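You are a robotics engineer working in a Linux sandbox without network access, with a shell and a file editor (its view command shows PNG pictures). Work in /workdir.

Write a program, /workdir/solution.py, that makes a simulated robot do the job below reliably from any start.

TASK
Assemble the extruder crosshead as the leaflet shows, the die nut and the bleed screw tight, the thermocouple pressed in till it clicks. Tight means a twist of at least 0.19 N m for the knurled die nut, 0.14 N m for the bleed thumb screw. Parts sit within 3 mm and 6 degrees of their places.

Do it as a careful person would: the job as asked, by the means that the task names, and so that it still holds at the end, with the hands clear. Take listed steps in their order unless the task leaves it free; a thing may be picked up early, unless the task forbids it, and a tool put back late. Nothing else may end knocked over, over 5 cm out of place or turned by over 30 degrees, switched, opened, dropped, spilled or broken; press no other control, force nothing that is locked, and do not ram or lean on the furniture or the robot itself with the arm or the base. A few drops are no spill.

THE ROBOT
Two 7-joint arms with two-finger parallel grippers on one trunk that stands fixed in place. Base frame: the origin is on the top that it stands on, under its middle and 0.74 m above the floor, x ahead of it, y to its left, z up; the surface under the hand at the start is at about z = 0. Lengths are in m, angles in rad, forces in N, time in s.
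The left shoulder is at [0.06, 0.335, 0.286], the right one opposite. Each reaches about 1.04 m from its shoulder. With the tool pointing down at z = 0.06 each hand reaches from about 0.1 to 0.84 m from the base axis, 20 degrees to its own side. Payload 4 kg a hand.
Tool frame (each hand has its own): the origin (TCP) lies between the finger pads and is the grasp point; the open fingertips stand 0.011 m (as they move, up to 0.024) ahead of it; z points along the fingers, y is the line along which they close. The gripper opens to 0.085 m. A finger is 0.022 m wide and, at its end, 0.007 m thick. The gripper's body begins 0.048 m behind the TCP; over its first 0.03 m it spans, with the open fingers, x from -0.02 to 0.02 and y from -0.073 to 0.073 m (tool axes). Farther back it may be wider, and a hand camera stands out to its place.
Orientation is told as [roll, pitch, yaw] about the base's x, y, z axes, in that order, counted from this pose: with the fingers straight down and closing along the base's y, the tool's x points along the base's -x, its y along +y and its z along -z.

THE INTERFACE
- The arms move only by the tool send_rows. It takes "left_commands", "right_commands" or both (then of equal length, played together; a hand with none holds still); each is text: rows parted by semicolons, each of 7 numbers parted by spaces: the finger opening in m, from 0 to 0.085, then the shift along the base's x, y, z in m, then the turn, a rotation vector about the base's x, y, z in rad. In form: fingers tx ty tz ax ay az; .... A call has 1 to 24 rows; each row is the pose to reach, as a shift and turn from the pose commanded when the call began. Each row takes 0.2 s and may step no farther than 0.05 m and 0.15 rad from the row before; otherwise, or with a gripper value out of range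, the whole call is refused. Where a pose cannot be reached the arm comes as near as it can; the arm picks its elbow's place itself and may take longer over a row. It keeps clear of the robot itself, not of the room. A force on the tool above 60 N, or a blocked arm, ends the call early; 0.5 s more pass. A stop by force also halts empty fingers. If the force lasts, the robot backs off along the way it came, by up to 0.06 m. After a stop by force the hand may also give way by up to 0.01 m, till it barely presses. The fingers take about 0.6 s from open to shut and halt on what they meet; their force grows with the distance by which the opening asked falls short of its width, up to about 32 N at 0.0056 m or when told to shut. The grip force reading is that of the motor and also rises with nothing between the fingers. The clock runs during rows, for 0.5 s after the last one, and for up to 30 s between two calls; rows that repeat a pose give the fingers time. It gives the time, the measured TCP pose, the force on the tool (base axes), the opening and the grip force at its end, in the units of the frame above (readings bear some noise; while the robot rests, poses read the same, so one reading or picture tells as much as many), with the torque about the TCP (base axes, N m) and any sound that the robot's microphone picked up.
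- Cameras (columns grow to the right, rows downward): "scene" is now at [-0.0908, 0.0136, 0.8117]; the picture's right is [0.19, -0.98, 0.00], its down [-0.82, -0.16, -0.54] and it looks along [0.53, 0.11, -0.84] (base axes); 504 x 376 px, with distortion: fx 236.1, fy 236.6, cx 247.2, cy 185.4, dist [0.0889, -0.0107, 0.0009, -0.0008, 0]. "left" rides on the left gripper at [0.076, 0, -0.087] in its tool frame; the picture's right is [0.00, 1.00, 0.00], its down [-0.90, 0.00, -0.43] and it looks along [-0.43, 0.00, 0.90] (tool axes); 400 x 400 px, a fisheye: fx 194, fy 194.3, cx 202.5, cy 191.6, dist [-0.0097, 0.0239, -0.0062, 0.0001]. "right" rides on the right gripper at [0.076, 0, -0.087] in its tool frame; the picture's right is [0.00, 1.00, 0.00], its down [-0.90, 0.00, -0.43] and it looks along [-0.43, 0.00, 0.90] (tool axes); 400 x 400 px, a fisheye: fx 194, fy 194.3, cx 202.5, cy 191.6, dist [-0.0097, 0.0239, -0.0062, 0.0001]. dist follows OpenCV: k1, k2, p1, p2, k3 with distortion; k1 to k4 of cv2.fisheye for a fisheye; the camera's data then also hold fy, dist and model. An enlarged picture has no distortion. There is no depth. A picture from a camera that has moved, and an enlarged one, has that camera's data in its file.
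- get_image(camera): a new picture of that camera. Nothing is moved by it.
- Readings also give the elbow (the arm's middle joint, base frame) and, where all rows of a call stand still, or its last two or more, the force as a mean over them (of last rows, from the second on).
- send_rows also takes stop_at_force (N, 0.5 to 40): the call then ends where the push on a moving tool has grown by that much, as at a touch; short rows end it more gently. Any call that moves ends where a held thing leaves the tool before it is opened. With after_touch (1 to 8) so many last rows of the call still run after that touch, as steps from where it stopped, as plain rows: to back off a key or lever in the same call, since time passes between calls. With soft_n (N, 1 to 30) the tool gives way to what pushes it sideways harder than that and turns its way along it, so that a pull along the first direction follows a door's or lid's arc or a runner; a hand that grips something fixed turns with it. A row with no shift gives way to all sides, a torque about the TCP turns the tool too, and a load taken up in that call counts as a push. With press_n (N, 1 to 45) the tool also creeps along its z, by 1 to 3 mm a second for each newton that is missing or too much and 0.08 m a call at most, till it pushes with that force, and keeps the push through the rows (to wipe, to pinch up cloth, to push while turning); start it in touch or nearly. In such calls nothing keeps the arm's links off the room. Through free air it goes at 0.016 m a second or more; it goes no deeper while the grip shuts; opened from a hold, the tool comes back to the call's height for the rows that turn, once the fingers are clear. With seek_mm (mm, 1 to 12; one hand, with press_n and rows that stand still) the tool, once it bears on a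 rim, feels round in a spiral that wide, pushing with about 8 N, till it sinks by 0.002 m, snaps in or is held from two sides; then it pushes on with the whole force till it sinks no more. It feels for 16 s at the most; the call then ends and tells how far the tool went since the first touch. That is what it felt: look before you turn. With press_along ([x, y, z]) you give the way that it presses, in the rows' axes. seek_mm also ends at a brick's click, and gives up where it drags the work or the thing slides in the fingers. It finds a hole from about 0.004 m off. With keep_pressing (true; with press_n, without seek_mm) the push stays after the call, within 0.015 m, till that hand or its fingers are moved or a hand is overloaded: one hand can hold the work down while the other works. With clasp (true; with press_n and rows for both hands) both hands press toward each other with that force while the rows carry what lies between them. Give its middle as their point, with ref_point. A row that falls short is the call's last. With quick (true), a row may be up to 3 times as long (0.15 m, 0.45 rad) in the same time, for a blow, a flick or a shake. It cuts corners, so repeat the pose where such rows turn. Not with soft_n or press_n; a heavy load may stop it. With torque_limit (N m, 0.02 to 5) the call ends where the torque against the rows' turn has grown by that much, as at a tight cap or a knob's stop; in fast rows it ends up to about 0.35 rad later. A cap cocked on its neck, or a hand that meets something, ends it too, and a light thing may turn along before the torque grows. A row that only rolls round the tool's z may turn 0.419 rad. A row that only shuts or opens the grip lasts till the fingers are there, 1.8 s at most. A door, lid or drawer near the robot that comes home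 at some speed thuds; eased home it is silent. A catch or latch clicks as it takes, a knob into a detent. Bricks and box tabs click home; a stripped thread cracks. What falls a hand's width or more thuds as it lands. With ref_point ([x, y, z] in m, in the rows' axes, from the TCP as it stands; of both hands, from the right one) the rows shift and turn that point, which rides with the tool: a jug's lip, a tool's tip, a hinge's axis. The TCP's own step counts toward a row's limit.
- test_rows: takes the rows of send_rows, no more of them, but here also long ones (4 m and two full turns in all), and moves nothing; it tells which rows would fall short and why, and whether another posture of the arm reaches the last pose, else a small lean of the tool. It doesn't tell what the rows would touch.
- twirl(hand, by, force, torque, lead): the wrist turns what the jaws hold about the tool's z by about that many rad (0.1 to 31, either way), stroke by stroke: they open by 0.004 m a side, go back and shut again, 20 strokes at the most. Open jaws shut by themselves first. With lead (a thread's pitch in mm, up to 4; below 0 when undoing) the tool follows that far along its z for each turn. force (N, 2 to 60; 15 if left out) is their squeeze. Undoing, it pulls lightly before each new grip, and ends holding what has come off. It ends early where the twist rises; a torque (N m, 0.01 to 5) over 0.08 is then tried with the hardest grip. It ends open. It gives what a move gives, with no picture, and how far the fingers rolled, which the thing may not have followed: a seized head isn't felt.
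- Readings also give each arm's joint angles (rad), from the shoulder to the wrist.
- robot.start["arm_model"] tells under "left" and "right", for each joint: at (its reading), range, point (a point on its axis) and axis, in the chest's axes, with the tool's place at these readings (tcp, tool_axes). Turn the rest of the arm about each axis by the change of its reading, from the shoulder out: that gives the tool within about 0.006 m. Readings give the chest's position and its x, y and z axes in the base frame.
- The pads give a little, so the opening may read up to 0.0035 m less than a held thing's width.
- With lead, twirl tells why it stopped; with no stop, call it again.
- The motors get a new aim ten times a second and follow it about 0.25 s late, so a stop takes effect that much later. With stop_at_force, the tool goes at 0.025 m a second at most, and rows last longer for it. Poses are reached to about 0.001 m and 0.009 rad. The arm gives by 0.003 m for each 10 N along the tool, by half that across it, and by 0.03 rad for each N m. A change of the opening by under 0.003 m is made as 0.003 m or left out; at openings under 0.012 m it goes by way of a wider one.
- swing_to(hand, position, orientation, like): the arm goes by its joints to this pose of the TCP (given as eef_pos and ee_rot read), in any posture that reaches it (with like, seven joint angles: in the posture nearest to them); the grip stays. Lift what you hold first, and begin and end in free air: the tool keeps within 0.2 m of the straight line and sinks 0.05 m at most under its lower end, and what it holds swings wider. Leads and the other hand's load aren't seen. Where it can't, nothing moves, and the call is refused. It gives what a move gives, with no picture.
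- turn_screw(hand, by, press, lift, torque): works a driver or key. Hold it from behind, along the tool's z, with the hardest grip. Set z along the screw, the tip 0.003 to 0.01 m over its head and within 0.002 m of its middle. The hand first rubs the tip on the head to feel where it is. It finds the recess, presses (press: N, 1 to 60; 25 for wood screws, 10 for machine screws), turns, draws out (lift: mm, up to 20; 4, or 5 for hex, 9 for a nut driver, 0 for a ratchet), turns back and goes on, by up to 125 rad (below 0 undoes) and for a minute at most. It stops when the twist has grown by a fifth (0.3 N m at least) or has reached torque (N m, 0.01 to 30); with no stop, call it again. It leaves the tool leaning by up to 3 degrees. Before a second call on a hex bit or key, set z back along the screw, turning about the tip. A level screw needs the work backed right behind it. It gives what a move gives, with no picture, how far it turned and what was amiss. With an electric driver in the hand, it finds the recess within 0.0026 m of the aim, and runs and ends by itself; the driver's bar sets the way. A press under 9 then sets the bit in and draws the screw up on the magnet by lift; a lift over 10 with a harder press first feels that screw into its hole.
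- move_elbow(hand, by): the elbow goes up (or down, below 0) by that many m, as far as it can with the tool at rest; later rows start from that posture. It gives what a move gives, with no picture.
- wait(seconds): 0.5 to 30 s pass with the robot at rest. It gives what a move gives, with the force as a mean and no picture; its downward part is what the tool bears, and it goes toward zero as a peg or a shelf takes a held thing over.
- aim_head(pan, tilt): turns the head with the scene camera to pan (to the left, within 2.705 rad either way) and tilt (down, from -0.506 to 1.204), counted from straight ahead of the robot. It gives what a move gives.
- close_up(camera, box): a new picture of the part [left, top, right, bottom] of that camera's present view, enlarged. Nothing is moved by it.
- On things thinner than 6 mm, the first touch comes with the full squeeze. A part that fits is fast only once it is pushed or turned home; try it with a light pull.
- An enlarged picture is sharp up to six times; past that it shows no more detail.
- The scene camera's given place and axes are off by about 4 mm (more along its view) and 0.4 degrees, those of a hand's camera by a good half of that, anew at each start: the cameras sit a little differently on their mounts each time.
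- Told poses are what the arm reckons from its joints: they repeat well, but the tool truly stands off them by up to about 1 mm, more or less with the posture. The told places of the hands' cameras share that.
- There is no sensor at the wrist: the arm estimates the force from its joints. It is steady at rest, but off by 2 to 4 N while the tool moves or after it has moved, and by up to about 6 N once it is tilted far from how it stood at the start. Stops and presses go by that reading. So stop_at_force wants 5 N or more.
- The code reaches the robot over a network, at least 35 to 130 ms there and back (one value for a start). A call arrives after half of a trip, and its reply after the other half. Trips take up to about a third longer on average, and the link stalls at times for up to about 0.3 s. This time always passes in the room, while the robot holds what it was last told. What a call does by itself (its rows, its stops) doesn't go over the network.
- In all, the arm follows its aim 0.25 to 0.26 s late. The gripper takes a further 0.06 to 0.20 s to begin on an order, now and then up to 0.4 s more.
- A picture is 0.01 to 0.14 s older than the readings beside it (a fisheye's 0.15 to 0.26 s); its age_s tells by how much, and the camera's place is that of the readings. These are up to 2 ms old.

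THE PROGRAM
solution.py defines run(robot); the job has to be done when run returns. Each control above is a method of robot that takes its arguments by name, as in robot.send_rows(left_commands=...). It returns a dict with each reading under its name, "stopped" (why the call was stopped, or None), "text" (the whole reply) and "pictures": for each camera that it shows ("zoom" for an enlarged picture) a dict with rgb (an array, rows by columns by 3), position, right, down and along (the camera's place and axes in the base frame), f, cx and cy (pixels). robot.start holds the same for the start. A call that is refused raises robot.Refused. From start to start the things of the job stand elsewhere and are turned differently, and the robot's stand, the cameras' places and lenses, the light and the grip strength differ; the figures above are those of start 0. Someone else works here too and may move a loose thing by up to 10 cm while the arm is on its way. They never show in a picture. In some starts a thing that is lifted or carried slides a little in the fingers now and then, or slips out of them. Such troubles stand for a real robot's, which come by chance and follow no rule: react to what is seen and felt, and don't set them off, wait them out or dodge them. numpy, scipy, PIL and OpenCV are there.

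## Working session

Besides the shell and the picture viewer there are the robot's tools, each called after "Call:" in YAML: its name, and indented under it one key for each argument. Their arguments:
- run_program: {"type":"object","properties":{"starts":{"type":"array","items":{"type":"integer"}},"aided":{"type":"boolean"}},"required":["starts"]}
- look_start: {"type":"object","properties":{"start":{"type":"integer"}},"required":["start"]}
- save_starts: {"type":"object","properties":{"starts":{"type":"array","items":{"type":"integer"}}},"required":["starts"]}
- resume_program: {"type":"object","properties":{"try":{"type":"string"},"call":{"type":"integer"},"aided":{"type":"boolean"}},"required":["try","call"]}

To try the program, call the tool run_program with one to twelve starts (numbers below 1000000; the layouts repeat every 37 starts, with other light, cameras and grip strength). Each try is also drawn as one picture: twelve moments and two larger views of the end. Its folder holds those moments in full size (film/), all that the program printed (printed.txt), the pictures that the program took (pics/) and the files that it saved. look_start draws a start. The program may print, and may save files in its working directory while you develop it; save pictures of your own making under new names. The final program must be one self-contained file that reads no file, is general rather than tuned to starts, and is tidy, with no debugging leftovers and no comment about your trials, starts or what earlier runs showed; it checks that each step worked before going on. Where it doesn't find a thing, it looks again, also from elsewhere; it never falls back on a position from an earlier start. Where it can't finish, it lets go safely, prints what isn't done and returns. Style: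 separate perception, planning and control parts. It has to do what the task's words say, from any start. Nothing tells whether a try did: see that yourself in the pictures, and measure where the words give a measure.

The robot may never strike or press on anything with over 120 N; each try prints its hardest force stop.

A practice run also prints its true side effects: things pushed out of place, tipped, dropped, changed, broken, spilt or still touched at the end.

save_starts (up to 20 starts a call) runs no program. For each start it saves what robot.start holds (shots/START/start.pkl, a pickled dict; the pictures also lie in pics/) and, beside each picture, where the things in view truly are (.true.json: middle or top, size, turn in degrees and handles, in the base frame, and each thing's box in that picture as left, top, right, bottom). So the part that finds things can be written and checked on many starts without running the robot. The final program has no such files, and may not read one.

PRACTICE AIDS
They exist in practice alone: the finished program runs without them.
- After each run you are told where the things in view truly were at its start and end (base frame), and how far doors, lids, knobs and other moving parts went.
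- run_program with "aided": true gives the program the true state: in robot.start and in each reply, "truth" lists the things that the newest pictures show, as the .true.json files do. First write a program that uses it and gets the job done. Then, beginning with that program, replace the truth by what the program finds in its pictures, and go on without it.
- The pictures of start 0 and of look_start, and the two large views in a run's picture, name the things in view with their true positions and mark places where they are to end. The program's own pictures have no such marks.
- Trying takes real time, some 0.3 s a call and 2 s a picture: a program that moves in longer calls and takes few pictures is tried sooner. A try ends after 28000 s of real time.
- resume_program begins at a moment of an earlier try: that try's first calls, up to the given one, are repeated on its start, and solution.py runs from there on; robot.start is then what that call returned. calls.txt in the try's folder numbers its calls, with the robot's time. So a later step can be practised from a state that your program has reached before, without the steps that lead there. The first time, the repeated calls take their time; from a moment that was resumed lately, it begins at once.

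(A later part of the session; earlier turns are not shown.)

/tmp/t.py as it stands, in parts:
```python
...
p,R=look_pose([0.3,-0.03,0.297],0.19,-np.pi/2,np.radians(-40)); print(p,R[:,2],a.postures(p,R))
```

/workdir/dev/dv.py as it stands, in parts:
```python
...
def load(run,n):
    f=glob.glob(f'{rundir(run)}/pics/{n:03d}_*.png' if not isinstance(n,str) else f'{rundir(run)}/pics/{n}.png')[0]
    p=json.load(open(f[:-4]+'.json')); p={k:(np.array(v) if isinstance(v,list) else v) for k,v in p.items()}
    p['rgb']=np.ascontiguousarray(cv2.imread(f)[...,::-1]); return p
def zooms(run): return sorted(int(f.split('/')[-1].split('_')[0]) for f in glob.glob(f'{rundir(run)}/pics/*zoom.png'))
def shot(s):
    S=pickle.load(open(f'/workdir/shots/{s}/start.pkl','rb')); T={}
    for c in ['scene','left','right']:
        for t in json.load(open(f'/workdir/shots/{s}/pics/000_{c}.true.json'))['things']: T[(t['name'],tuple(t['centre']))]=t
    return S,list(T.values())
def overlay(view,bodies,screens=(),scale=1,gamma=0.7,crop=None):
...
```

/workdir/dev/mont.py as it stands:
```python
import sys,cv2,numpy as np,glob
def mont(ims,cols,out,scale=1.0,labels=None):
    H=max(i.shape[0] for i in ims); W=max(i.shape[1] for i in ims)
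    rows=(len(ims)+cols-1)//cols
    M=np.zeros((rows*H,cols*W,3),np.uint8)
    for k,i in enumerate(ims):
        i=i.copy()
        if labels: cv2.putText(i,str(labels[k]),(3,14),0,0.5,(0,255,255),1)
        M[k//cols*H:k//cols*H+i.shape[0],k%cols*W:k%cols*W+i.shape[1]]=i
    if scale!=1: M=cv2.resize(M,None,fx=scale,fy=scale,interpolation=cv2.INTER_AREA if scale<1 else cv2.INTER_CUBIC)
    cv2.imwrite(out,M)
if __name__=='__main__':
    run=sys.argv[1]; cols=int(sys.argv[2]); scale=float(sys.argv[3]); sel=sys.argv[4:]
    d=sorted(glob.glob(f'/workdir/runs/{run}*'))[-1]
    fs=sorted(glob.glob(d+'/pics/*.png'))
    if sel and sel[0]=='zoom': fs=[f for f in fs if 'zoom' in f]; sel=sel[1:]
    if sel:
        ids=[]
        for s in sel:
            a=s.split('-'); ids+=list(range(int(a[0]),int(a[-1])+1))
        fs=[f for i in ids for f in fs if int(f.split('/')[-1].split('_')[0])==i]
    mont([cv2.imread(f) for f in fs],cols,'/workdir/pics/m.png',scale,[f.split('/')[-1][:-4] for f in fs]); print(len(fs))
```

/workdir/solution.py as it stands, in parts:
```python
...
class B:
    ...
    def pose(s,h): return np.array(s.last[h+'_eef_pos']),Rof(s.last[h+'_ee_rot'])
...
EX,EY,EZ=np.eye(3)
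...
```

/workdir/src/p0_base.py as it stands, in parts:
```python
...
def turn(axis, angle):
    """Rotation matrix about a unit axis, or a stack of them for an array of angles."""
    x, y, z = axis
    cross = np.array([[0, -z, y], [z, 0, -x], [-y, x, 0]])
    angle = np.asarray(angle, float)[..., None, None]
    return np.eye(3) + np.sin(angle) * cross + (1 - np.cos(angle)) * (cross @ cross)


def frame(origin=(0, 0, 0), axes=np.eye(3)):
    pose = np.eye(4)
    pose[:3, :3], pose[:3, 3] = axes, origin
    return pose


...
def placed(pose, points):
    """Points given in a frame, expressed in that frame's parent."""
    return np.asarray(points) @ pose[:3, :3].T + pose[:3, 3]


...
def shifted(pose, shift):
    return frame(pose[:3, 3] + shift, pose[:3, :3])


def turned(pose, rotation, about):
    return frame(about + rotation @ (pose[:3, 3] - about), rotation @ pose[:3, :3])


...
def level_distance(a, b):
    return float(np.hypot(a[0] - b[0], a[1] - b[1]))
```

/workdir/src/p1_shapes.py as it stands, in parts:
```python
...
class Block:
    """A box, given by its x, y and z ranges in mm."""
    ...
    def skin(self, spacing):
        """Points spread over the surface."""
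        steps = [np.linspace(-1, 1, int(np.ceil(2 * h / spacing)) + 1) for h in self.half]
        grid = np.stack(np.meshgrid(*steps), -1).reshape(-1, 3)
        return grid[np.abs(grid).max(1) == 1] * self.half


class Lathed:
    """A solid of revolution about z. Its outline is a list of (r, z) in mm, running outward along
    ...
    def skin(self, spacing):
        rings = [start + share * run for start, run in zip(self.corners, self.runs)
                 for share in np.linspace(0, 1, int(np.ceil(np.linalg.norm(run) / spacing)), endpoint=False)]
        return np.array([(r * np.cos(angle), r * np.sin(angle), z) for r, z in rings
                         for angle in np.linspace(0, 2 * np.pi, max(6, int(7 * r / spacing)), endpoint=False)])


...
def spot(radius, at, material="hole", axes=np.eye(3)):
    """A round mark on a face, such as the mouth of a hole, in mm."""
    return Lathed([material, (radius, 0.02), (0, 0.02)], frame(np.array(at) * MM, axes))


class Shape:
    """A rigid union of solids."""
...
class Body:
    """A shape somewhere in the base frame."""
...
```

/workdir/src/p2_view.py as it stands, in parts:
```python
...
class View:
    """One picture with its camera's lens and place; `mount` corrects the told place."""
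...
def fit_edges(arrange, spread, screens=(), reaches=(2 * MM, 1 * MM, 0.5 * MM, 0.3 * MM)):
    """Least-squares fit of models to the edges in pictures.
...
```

View /workdir/pics/m.png

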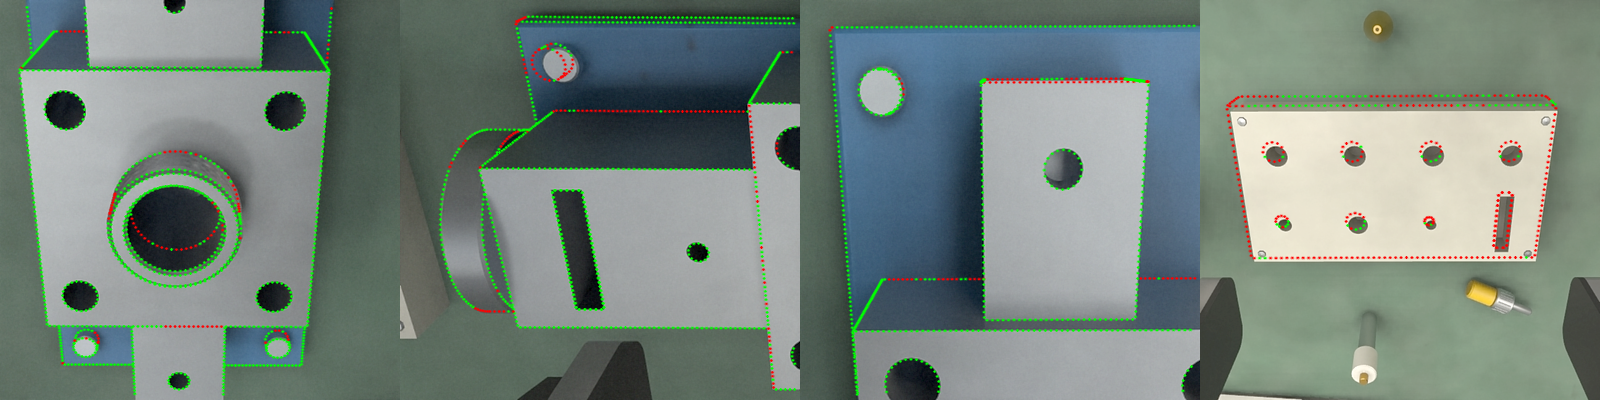

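```bash
cd /workdir
cat > src/p1b_models.py <<'EOF'

# ======================================================================================
# Models: the parts and the bench (sizes in mm)
# ======================================================================================

ALONG_X = turn(EY, np.pi / 2)
HEATER_HOLES = [(x, y) for x in (-35, 35) for y in (-35, 35)]

# The crosshead's frame lies on the bench under its bore: x toward the bleed block, y to the wall.
CROSSHEAD = Shape(
    Block((-135, 112), (-58, 58), (0, 8.3), "blue"),
    Block((-48, 48), (-48, 48), (8.3, 66), "steel"),
    Block((-128, -48), (-27, 27), (8.3, 62), "steel"),
    Block((48, 100), (-18, 18), (8.3, 56), "steel"),
    rod(29.5, -140, -128, "steel", (0, 0, 40.3), ALONG_X),
    Lathed(["steel", (0, 66), (21.25, 66), (21.25, 81), (20.2, 82), (16.3, 82), (15.4, 80.5), "hole", (0, 80.5)]),
    *(spot(6.35, (x, y, 66)) for x, y in HEATER_HOLES),
    spot(3.1, (-68, 0, 62)),
    spot(4.2, (82, 0, 56)),
    Block((-108.35, -99.65), (-20.3, 20.3), (62, 62.02), "hole"))

RACK = Shape(
    Block((-96, 96), (-52, 52), (0, 24), "cream"),
    *(spot(6.35, (x, -24, 24)) for x in (-72, -24, 24, 72)),
    spot(4.2, (72, 24, 24)), spot(6.2, (24, 24, 24)), spot(3.1, (-24, 24, 24)),
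    Block((-76.35, -67.65), (3.7, 44.3), (24, 24.02), "hole"))

LEAFLET = Shape(*(Block((-210, 210), (-1.5, 1.5), (0, 281), "paper", frame((0, side * 0.095, 0), turn(EX, side * 0.345)))
                  for side in (-1, 1)))


@dataclass(eq=False)
class Kind:
    """A kind of part. Its frame is at the middle of its underside, z up as it is fitted."""
    name: str
    shape: Shape
    count: int
    tilts: tuple        # tilts of its axis, in degrees, at which it can rest on the bench
    holds: tuple        # (width, lowest z, highest z) of each stretch that the pads can grip
    round: bool = True

    @property
    def height(self):
        return self.shape.skin(2 * MM)[:, 2].max()

    @lru_cache(maxsize=None)
    def rests(self):
        """Its poses at rest on the bench, with its middle over the origin."""
        turns = [turn(EY, np.radians(tilt)) for tilt in self.tilts]
        if not self.round:
            turns.append(turn(EY, np.pi / 2) @ turn(EZ, np.pi / 2))
        return [frame((*(-R[:2, 2] * self.height / 2), -(self.shape.skin(2 * MM) @ R[2]).min()), R) for R in turns]


HEATER = Kind("cartridge heater", Shape(Lathed([
    "steel", (0, 0), (5, 0), (6, 1), (6, 41), "ceramic", (8, 41), (8, 61), (3, 61), "brass", (3, 66), (0, 66)])),
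    4, (0, 87), ((16.7, 41, 61),))
SLIDE = Kind("screen slide", Shape(
    Block((-4, 4), (-20, 20), (0, 47), "steel"), Block((-7, 7), (-20, 20), (47, 63), "red"),
    spot(16, (4, 0, 22), "brass", ALONG_X), spot(16, (-4, 0, 22), "brass", ALONG_X.T)),
    1, (0, 86, 180), ((14.1, 47, 63),), round=False)
THERMOCOUPLE = Kind("thermocouple", Shape(Lathed([
    "steel", (0, 0), (2, 0), (2.8, 1), (2.8, 16), (7, 16), (7.8, 17), (7.8, 31), (6.8, 32),
    "yellow", (6.8, 51), (5.8, 52), (0, 52)])),
    1, (0, 93, 180), ((15.6, 16, 32), (13.6, 32, 52)))
SCREW = Kind("bleed screw", Shape(Lathed([
    "brass", (0, 0), (3, 0), (3.9, 1), (3.9, 13), (7, 13), (7, 18), (12.5, 18), (12.5, 30.5), (12, 31), (0, 31)])),
    1, (0, 65, 90, 180), ((25.5, 18, 31), (7.8, 0, 13)))
CARTRIDGE = Kind("flow cartridge", Shape(Lathed([
    "steel", (0, 0), (14, 0), (15, 1), (15, 8), "black", (15, 10), "steel", (15, 22), "black", (15, 31),
    "steel", (15, 67), (14, 68), (7.3, 68), (6.2, 67), "hole", (0, 67)])),
    1, (0, 90, 180), ((30, 0, 68),))
TIP = Kind("guide tip", Shape(Lathed([
    "brass", (0, 0), (4.8, 0), (5.8, 1), (5.8, 19), (7.9, 19), (7.9, 28), (2.2, 41), (0, 41)])),
    1, (0, 88), ((15.8, 19, 28),))
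CUP = Kind("die cup", Shape(Lathed([
    "black", (9, 14), (15.3, 14), (15.3, 1), (16.3, 0), (19, 0), (19, 33.3), (18.3, 34), (11.6, 34), (10.9, 33.3),
    (10.9, 30), (9, 30), (9, 14)])),
    1, (0, 90, 180), ((38.1, 0, 34),))
DIE = Kind("extrusion die", Shape(Lathed([
    "steel", (2.5, 6), (6, 0), (10.6, 0), (10.6, 6), (8, 6), (8, 17), (7, 18), (2.5, 18), "hole", (2.5, 6)])),
    1, (0, 103, 180), ((16, 6, 18), (21.6, 0, 6)))
RING = Kind("thrust ring", Shape(Lathed([
    "copper", (8.4, 0.7), (9.1, 0), (17.2, 0), (18, 0.8), (18, 8.2), (17.2, 9), (9.1, 9), (8.4, 8.3), (8.4, 0.7)])),
    1, (0, 90), ((36, 0, 9),))
NUT = Kind("die nut", Shape(Lathed([
    "hole", (12, 58), (22, 58), (22, 0), "gunmetal", (25.5, 0), (26.5, 1), (26.5, 62.3), (25.8, 63), (12, 63), (12, 58)])),
    1, (0, 90, 180), ((53.9, 0, 63),))
KINDS = (HEATER, SLIDE, THERMOCOUPLE, SCREW, CARTRIDGE, TIP, CUP, DIE, RING, NUT)


class Part(Body):
    def __init__(self, kind, pose, score=0.0):
        super().__init__(kind.shape, pose)
        self.kind, self.score = kind, score

    @property
    def axis(self):
        return self.pose[:3, 2]

    @property
    def middle(self):
        return self.pose[:3, 3] + self.axis * self.kind.height / 2

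EOF
cat >> dev/dv.py <<'EOF'
KEY=dict(zip(['heater','slide','thermo','screw','flow','tip','cup','extrusion','ring','nut'],KINDS))
def truepart(t):
    for k,kind in KEY.items():
        if k in t['name']:
            R=turn(EZ,np.radians(t['yaw']))@turn(EY,np.radians(t['tilt'])); c=np.array(t['centre'],float)
            P=frame(c-R[:,2]*kind.height/2,R)
            if t['foot_top_z'][0]<0.002: P[2,3]-=placed(P,kind.shape.skin(.002))[:,2].min()
            return Part(kind,P)
def trueleaf(T):
    L=[t for t in T if t['name']=='leaflet'][0]; return Body(LEAFLET,frame([*L['centre'][:2],0],turn(EZ,np.radians(L['yaw']))))
EOF
cat > /tmp/a.py <<'EOF'
exec(open('/workdir/dev/dv.py').read())
S,T=shot(5); parts=[p for p in map(truepart,T) if p]
def near(k,xy): return min([p for p in parts if p.kind is k],key=lambda p:level_distance(p.middle,xy))
_,poses,mounts=pickle.load(open('/tmp/xh2.pkl','rb'))
ims=[]
def fit(v,part,tilt=1e-4):
    x,s=fit_edges(lambda x:[(v,v.pose,Body(part.shape,turned(shifted(part.pose,x[:3]),Rotation.from_rotvec(x[3:]).as_matrix(),part.middle)))],[.004,.004,.002,tilt,tilt,.1],reaches=[.004,.003,.002,.001,.0005,.0003])
    b=Body(part.shape,turned(shifted(part.pose,x[:3]),Rotation.from_rotvec(x[3:]).as_matrix(),part.middle)); print(part.kind.name,x*1000,s); ims.append(overlay(v,[b],scale=2,crop=400))
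for n,k,xy in [(6,NUT,(0,0)),(32,CUP,(0,0)),(60,DIE,(0,0)),(104,SLIDE,(0,0)),(129,SCREW,(0,0)),(179,HEATER,(.365,.2)),(201,THERMOCOUPLE,(0,0))]:
    fit(View(load('007',n)),near(k,xy))
r='008_start79'
for n,k in zip(zooms(r)[-5:-1],(TIP,SLIDE,CARTRIDGE,RING)): fit(View(load(r,n),mounts[r]),near(k,(0,0)))
v=View(S['pictures']['scene']); ims.append(overlay(v,[trueleaf(T)],scale=3,crop=400))
mont(ims,4,'/workdir/pics/m.png')
EOF
time python3 /tmp/a.py
```

```text
die nut [-2.7281 -1.8344  0.4878 -0.0047  0.001  -0.0457] 0.510548523206751
die cup [-2.7435 -1.4708 -0.2896  0.0005  0.0013  0.1689] 0.5424657534246575
extrusion die [ 0.274  -3.3288  1.239  -0.      0.0002 -0.3541] 0.6819672131147541
screen slide [ 0.4673 -2.1924 -0.4594 -0.0006  0.0006  3.5337] 0.7491289198606271
bleed screw [-3.5874 -2.0837  2.8217  0.0004  0.0004 -0.7798] 0.7586206896551724
cartridge heater [-0.2793  0.3994  0.3804 -0.     -0.0001 -0.2166] 0.5918367346938775
thermocouple [-1.7684 -0.3686  0.2063 -0.0002  0.0001 -5.7306] 0.5375
guide tip [-1.2961  0.1764 -0.0094 -0.0001  0.0001 -0.1684] 0.6820809248554913
screen slide [-1.4698  0.1751  0.6868  0.0006  0.001  -0.2505] 0.5209713024282561
flow cartridge [-2.4726  0.6331 -2.4562 -0.0013 -0.0019  0.2395] 0.681592039800995
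thrust ring [-0.6441  0.0464 -1.7907 -0.0004  0.0004  0.4342] 0.945823927765237
real	0m1.307s
user	0m1.245s
sys	0m0.123s
```

View /workdir/pics/m.png

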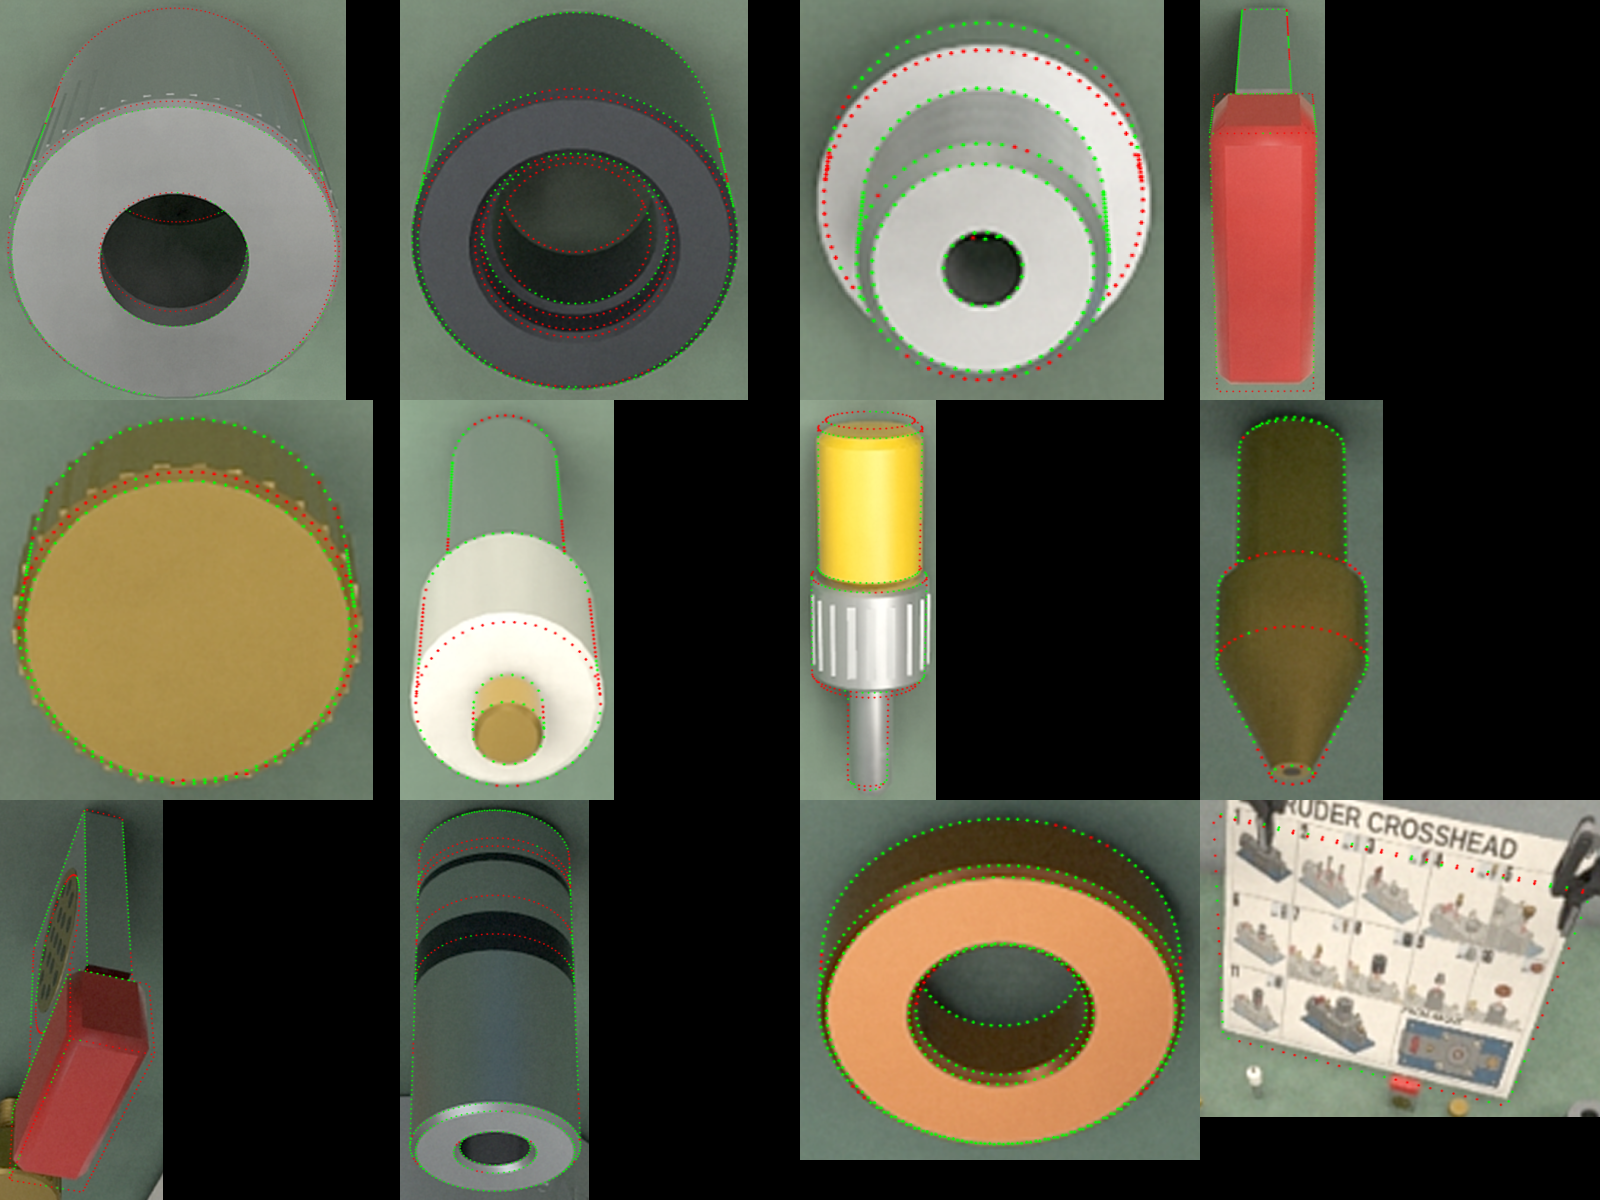

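```bash
cd /workdir; ls; wc -l src/* dev/*
```

```text
dev
pics
runs
shots
solution.py
src
start0
   86 src/p0_base.py
  187 src/p1_shapes.py
  104 src/p1b_models.py
  118 src/p2_view.py
   29 dev/ana.py
   84 dev/dv.py
   13 dev/e1.py
   58 dev/e2.py
   37 dev/e3.py
   55 dev/kin.py
   66 dev/lib0.py
   22 dev/mont.py
   10 dev/t1.py
  869 total
```

```bash
cd /workdir; cat src/p0_base.py src/p1_shapes.py
```

```text
"""Assemble the extruder crosshead as its leaflet shows.

The file has five parts: models (the shapes of the parts, the bench and the robot), perception
(finding and measuring those shapes in pictures), planning (grips, postures and clear paths),
control (guarded moves) and the job itself. Lengths are in m unless a name or note says mm.
"""
from dataclasses import dataclass
from functools import lru_cache

import cv2
import numpy as np
from scipy.spatial.transform import Rotation

MM = 0.001
EX, EY, EZ = np.eye(3)
HANDS = ("left", "right")


class Trouble(Exception):
    """A step did not work; the message says what was seen or felt."""


# ======================================================================================
# Geometry
# ======================================================================================

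def unit(v):
    v = np.asarray(v, float)
    return v / np.maximum(np.linalg.norm(v, axis=-1, keepdims=True), 1e-12)


def turn(axis, angle):
    """Rotation matrix about a unit axis, or a stack of them for an array of angles."""
    x, y, z = axis
    cross = np.array([[0, -z, y], [z, 0, -x], [-y, x, 0]])
    angle = np.asarray(angle, float)[..., None, None]
    return np.eye(3) + np.sin(angle) * cross + (1 - np.cos(angle)) * (cross @ cross)


def frame(origin=(0, 0, 0), axes=np.eye(3)):
    pose = np.eye(4)
    pose[:3, :3], pose[:3, 3] = axes, origin
    return pose


def inverse(pose):
    return frame(-pose[:3, 3] @ pose[:3, :3], pose[:3, :3].T)


def placed(pose, points):
    """Points given in a frame, expressed in that frame's parent."""
    return np.asarray(points) @ pose[:3, :3].T + pose[:3, 3]


def local(pose, points):
    """Points given in a frame's parent, expressed in that frame."""
    return (np.asarray(points) - pose[:3, 3]) @ pose[:3, :3]


def shifted(pose, shift):
    return frame(pose[:3, 3] + shift, pose[:3, :3])


def turned(pose, rotation, about):
    return frame(about + rotation @ (pose[:3, 3] - about), rotation @ pose[:3, :3])


def nudged(pose, twist):
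    """The pose moved by a small shift and rotation vector, both in its own axes."""
    return pose @ frame(twist[:3], Rotation.from_rotvec(twist[3:]).as_matrix())


def axes_along(z):
    """Some right-handed axes with the given z."""
    z = unit(z)
    x = unit(np.cross(EY if abs(z[1]) < 0.9 else EX, z))
    return np.c_[x, np.cross(z, x), z]


def angle_between(a, b):
    return float(np.arccos(np.clip(unit(a) @ unit(b), -1, 1)))


def level_distance(a, b):
    return float(np.hypot(a[0] - b[0], a[1] - b[1]))


# ======================================================================================
# Models: solids
# ======================================================================================

MATERIALS = ("steel", "gunmetal", "black", "hole", "ceramic", "brass", "red", "yellow", "copper",
             "blue", "cream", "paper")


class Block:
    """A box, given by its x, y and z ranges in mm."""

    def __init__(self, x, y, z, material="black", pose=np.eye(4)):
        ranges = np.array([x, y, z], float) * MM
        self.pose = pose @ frame(ranges.mean(1))
        self.half = np.abs(ranges[:, 1] - ranges[:, 0]) / 2
        self.radius = np.linalg.norm(self.half)
        self.material = MATERIALS.index(material)

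    def distance(self, points):
        beyond = np.abs(points) - self.half
        return np.linalg.norm(np.maximum(beyond, 0), axis=-1) + np.minimum(beyond.max(-1), 0)

    def hit(self, origins, rays):
        """Range, normal and material where each ray first meets the solid (range inf if it misses)."""
        step = 1 / np.where(np.abs(rays) < 1e-12, 1e-12, rays)
        enter = -origins * step - self.half * np.abs(step)
        near, far = enter.max(1), (enter + 2 * self.half * np.abs(step)).min(1)
        normals = -np.sign(rays) * (enter == near[:, None])
        ranges = np.where((near <= far) & (far > 0), np.maximum(near, 0), np.inf)
        return ranges, normals, np.full(len(rays), self.material)

    def edges(self, eye, spacing):
        """Points on the edges and the edges' directions there."""
        points, directions = [], []
        for along in range(3):
            count = int(2 * self.half[along] / spacing)
            run = (np.arange(count) + 0.5) * 2 / max(count, 1) - 1
            for corner in ((-1, -1), (-1, 1), (1, -1), (1, 1)):
                points.append(np.roll(np.c_[run, np.tile(corner, (count, 1))], along, 1) * self.half)
                directions.append(np.tile(np.eye(3)[along], (count, 1)))
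        return np.vstack(points), np.vstack(directions)

    def skin(self, spacing):
        """Points spread over the surface."""
        steps = [np.linspace(-1, 1, int(np.ceil(2 * h / spacing)) + 1) for h in self.half]
        grid = np.stack(np.meshgrid(*steps), -1).reshape(-1, 3)
        return grid[np.abs(grid).max(1) == 1] * self.half


class Lathed:
    """A solid of revolution about z. Its outline is a list of (r, z) in mm, running outward along
    the underside, up and back in; a material's name in the list holds for the faces after it."""

    def __init__(self, outline, pose=np.eye(4)):
        corners, materials, material = [], [], "black"
        for item in outline:
            if isinstance(item, str):
                material = item
            else:
                corners.append(item)
                materials.append(MATERIALS.index(material))
        corners = np.array(corners, float) * MM
        middle = (corners[:, 1].min() + corners[:, 1].max()) / 2
        self.pose = pose @ frame((0, 0, middle))
        self.corners = corners - (0, middle)
        self.materials = np.array(materials[1:])
        self.runs = np.diff(self.corners, axis=0)
        self.normals = unit(self.runs)[:, ::-1] * (1, -1)
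        self.offsets = (self.normals * self.corners[:-1]).sum(1)
        self.radius = np.linalg.norm(self.corners, axis=1).max()

    def distance(self, points):
        r, z = np.hypot(points[..., 0], points[..., 1])[..., None], points[..., 2:]
        (r0, z0), (dr, dz) = self.corners[:-1].T, self.runs.T
        share = np.clip(((r - r0) * dr + (z - z0) * dz) / (dr * dr + dz * dz), 0, 1)
        gap = np.hypot(r - r0 - share * dr, z - z0 - share * dz).min(-1)
        crossed = ((z0 > z) != (z0 + dz > z)) & (r < r0 + (z - z0) * dr / np.where(dz == 0, 1, dz))
        return np.where(crossed.sum(-1) % 2, -gap, gap)

    def hit(self, origins, rays):
        (a, b), (r0, z0), (dr, dz) = self.normals.T, self.corners[:-1].T, self.runs.T
        (ox, oy, oz), (dx, dy, dh) = origins.T[..., None], rays.T[..., None]
        height = self.offsets - b * oz
        qa = a * a * (dx * dx + dy * dy) - (b * dh) ** 2
        qb = a * a * (ox * dx + oy * dy) + b * dh * height
        qc = a * a * (ox * ox + oy * oy) - height ** 2
        root = np.sqrt(np.maximum(qb * qb - qa * qc, 0))
        t = (np.stack([root, -root]) - qb) / np.where(np.abs(qa) < 1e-12, 1e-12, qa)
        r, z = np.hypot(ox + t * dx, oy + t * dy), oz + t * dh
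        share = ((r - r0) * dr + (z - z0) * dz) / (dr * dr + dz * dz)
        on_face = (t > 0) & (share >= 0) & (share <= 1) & (np.abs(a * r + b * z - self.offsets) < 1e-6)
        t = np.where(on_face, t, np.inf).min(0)
        face, ranges = t.argmin(1), t.min(1)
        outward = unit((origins + np.minimum(ranges, 10)[:, None] * rays)[:, :2])
        return ranges, np.c_[outward * a[face, None], b[face]], self.materials[face]

    def edges(self, eye, spacing):
        """Points on the rims and on the outline as seen from the eye, and their directions."""
        points, directions = [], []
        for r, z in np.unique(self.corners[self.corners[:, 0] > 0], axis=0):
            angles = np.linspace(0, 2 * np.pi, max(12, int(2 * np.pi * r / spacing)), endpoint=False)
            points.append(np.c_[r * np.cos(angles), r * np.sin(angles), np.full(len(angles), z)])
            directions.append(np.c_[-np.sin(angles), np.cos(angles), 0 * angles])
        aside, bearing = np.hypot(eye[0], eye[1]), np.arctan2(eye[1], eye[0])
        for start, run, (a, b), offset in zip(self.corners, self.runs, self.normals, self.offsets):
            count = int(np.linalg.norm(run) / spacing)
            if count and a * aside > abs(offset - b * eye[2]):
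                r, z = (start + (np.arange(count)[:, None] + 0.5) / count * run).T
                for angle in bearing + np.arccos((offset - b * eye[2]) / (a * aside)) * np.array([-1, 1]):
                    side = np.array([np.cos(angle), np.sin(angle), 0])
                    points.append(r[:, None] * side + z[:, None] * EZ)
                    directions.append(np.tile(unit(run[0] * side + run[1] * EZ), (count, 1)))
        return np.vstack(points), np.vstack(directions)

    def skin(self, spacing):
        rings = [start + share * run for start, run in zip(self.corners, self.runs)
                 for share in np.linspace(0, 1, int(np.ceil(np.linalg.norm(run) / spacing)), endpoint=False)]
        return np.array([(r * np.cos(angle), r * np.sin(angle), z) for r, z in rings
                         for angle in np.linspace(0, 2 * np.pi, max(6, int(7 * r / spacing)), endpoint=False)])


def rod(radius, bottom, top, material="black", at=(0, 0, 0), axes=np.eye(3)):
    """A plain cylinder, in mm."""
    outline = [material, (0, bottom), (radius, bottom), (radius, top), (0, top)]
    return Lathed(outline, frame(np.array(at) * MM, axes))


def spot(radius, at, material="hole", axes=np.eye(3)):
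    """A round mark on a face, such as the mouth of a hole, in mm."""
    return Lathed([material, (radius, 0.02), (0, 0.02)], frame(np.array(at) * MM, axes))


class Shape:
    """A rigid union of solids."""

    def __init__(self, *solids):
        self.solids = solids

    def distance(self, points, within=np.inf):
        """Signed distance of each point from the shape, capped at `within`."""
        gaps = np.full(points.shape[:-1], within)
        for solid in self.solids:
            near = ((points - solid.pose[:3, 3]) ** 2).sum(-1) < (solid.radius + within) ** 2
            if near.any():
                gaps[near] = np.minimum(gaps[near], solid.distance(local(solid.pose, points[near])))
        return gaps

    def hit(self, origins, rays):
        origins = np.broadcast_to(origins, rays.shape)
        ranges, normals, materials = np.full(len(rays), np.inf), np.zeros_like(rays), np.full(len(rays), -1)
        for solid in self.solids:
            toward = solid.pose[:3, 3] - origins
            near = np.flatnonzero((toward ** 2).sum(1) - (toward * rays).sum(1) ** 2 < solid.radius ** 2)
            if len(near):
                t, normal, material = solid.hit(local(solid.pose, origins[near]), rays[near] @ solid.pose[:3, :3])
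                first = t < ranges[near]
                near = near[first]
                ranges[near], materials[near] = t[first], material[first]
                normals[near] = normal[first] @ solid.pose[:3, :3].T
        return ranges, normals, materials

    def edges(self, eye, spacing):
        found = [(solid.pose, *solid.edges(local(solid.pose, eye), spacing)) for solid in self.solids]
        return (np.vstack([placed(pose, points) for pose, points, _ in found]),
                np.vstack([directions @ pose[:3, :3].T for pose, _, directions in found]))

    @lru_cache(maxsize=None)
    def skin(self, spacing):
        return np.vstack([placed(solid.pose, solid.skin(spacing)) for solid in self.solids])


@dataclass(eq=False)
class Body:
    """A shape somewhere in the base frame."""
    shape: Shape
    pose: np.ndarray

    def distance(self, points, within=np.inf):
        return self.shape.distance(local(self.pose, points), within)

    def hides(self, points, eye):
        """Whether the body stands between each point and the eye."""
        points, eye = local(self.pose, points), local(self.pose, eye)
        rays = unit(eye - points)
        return self.shape.hit(points + 0.4 * MM * rays, rays)[0] < np.linalg.norm(eye - points, axis=1) - 0.02
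```

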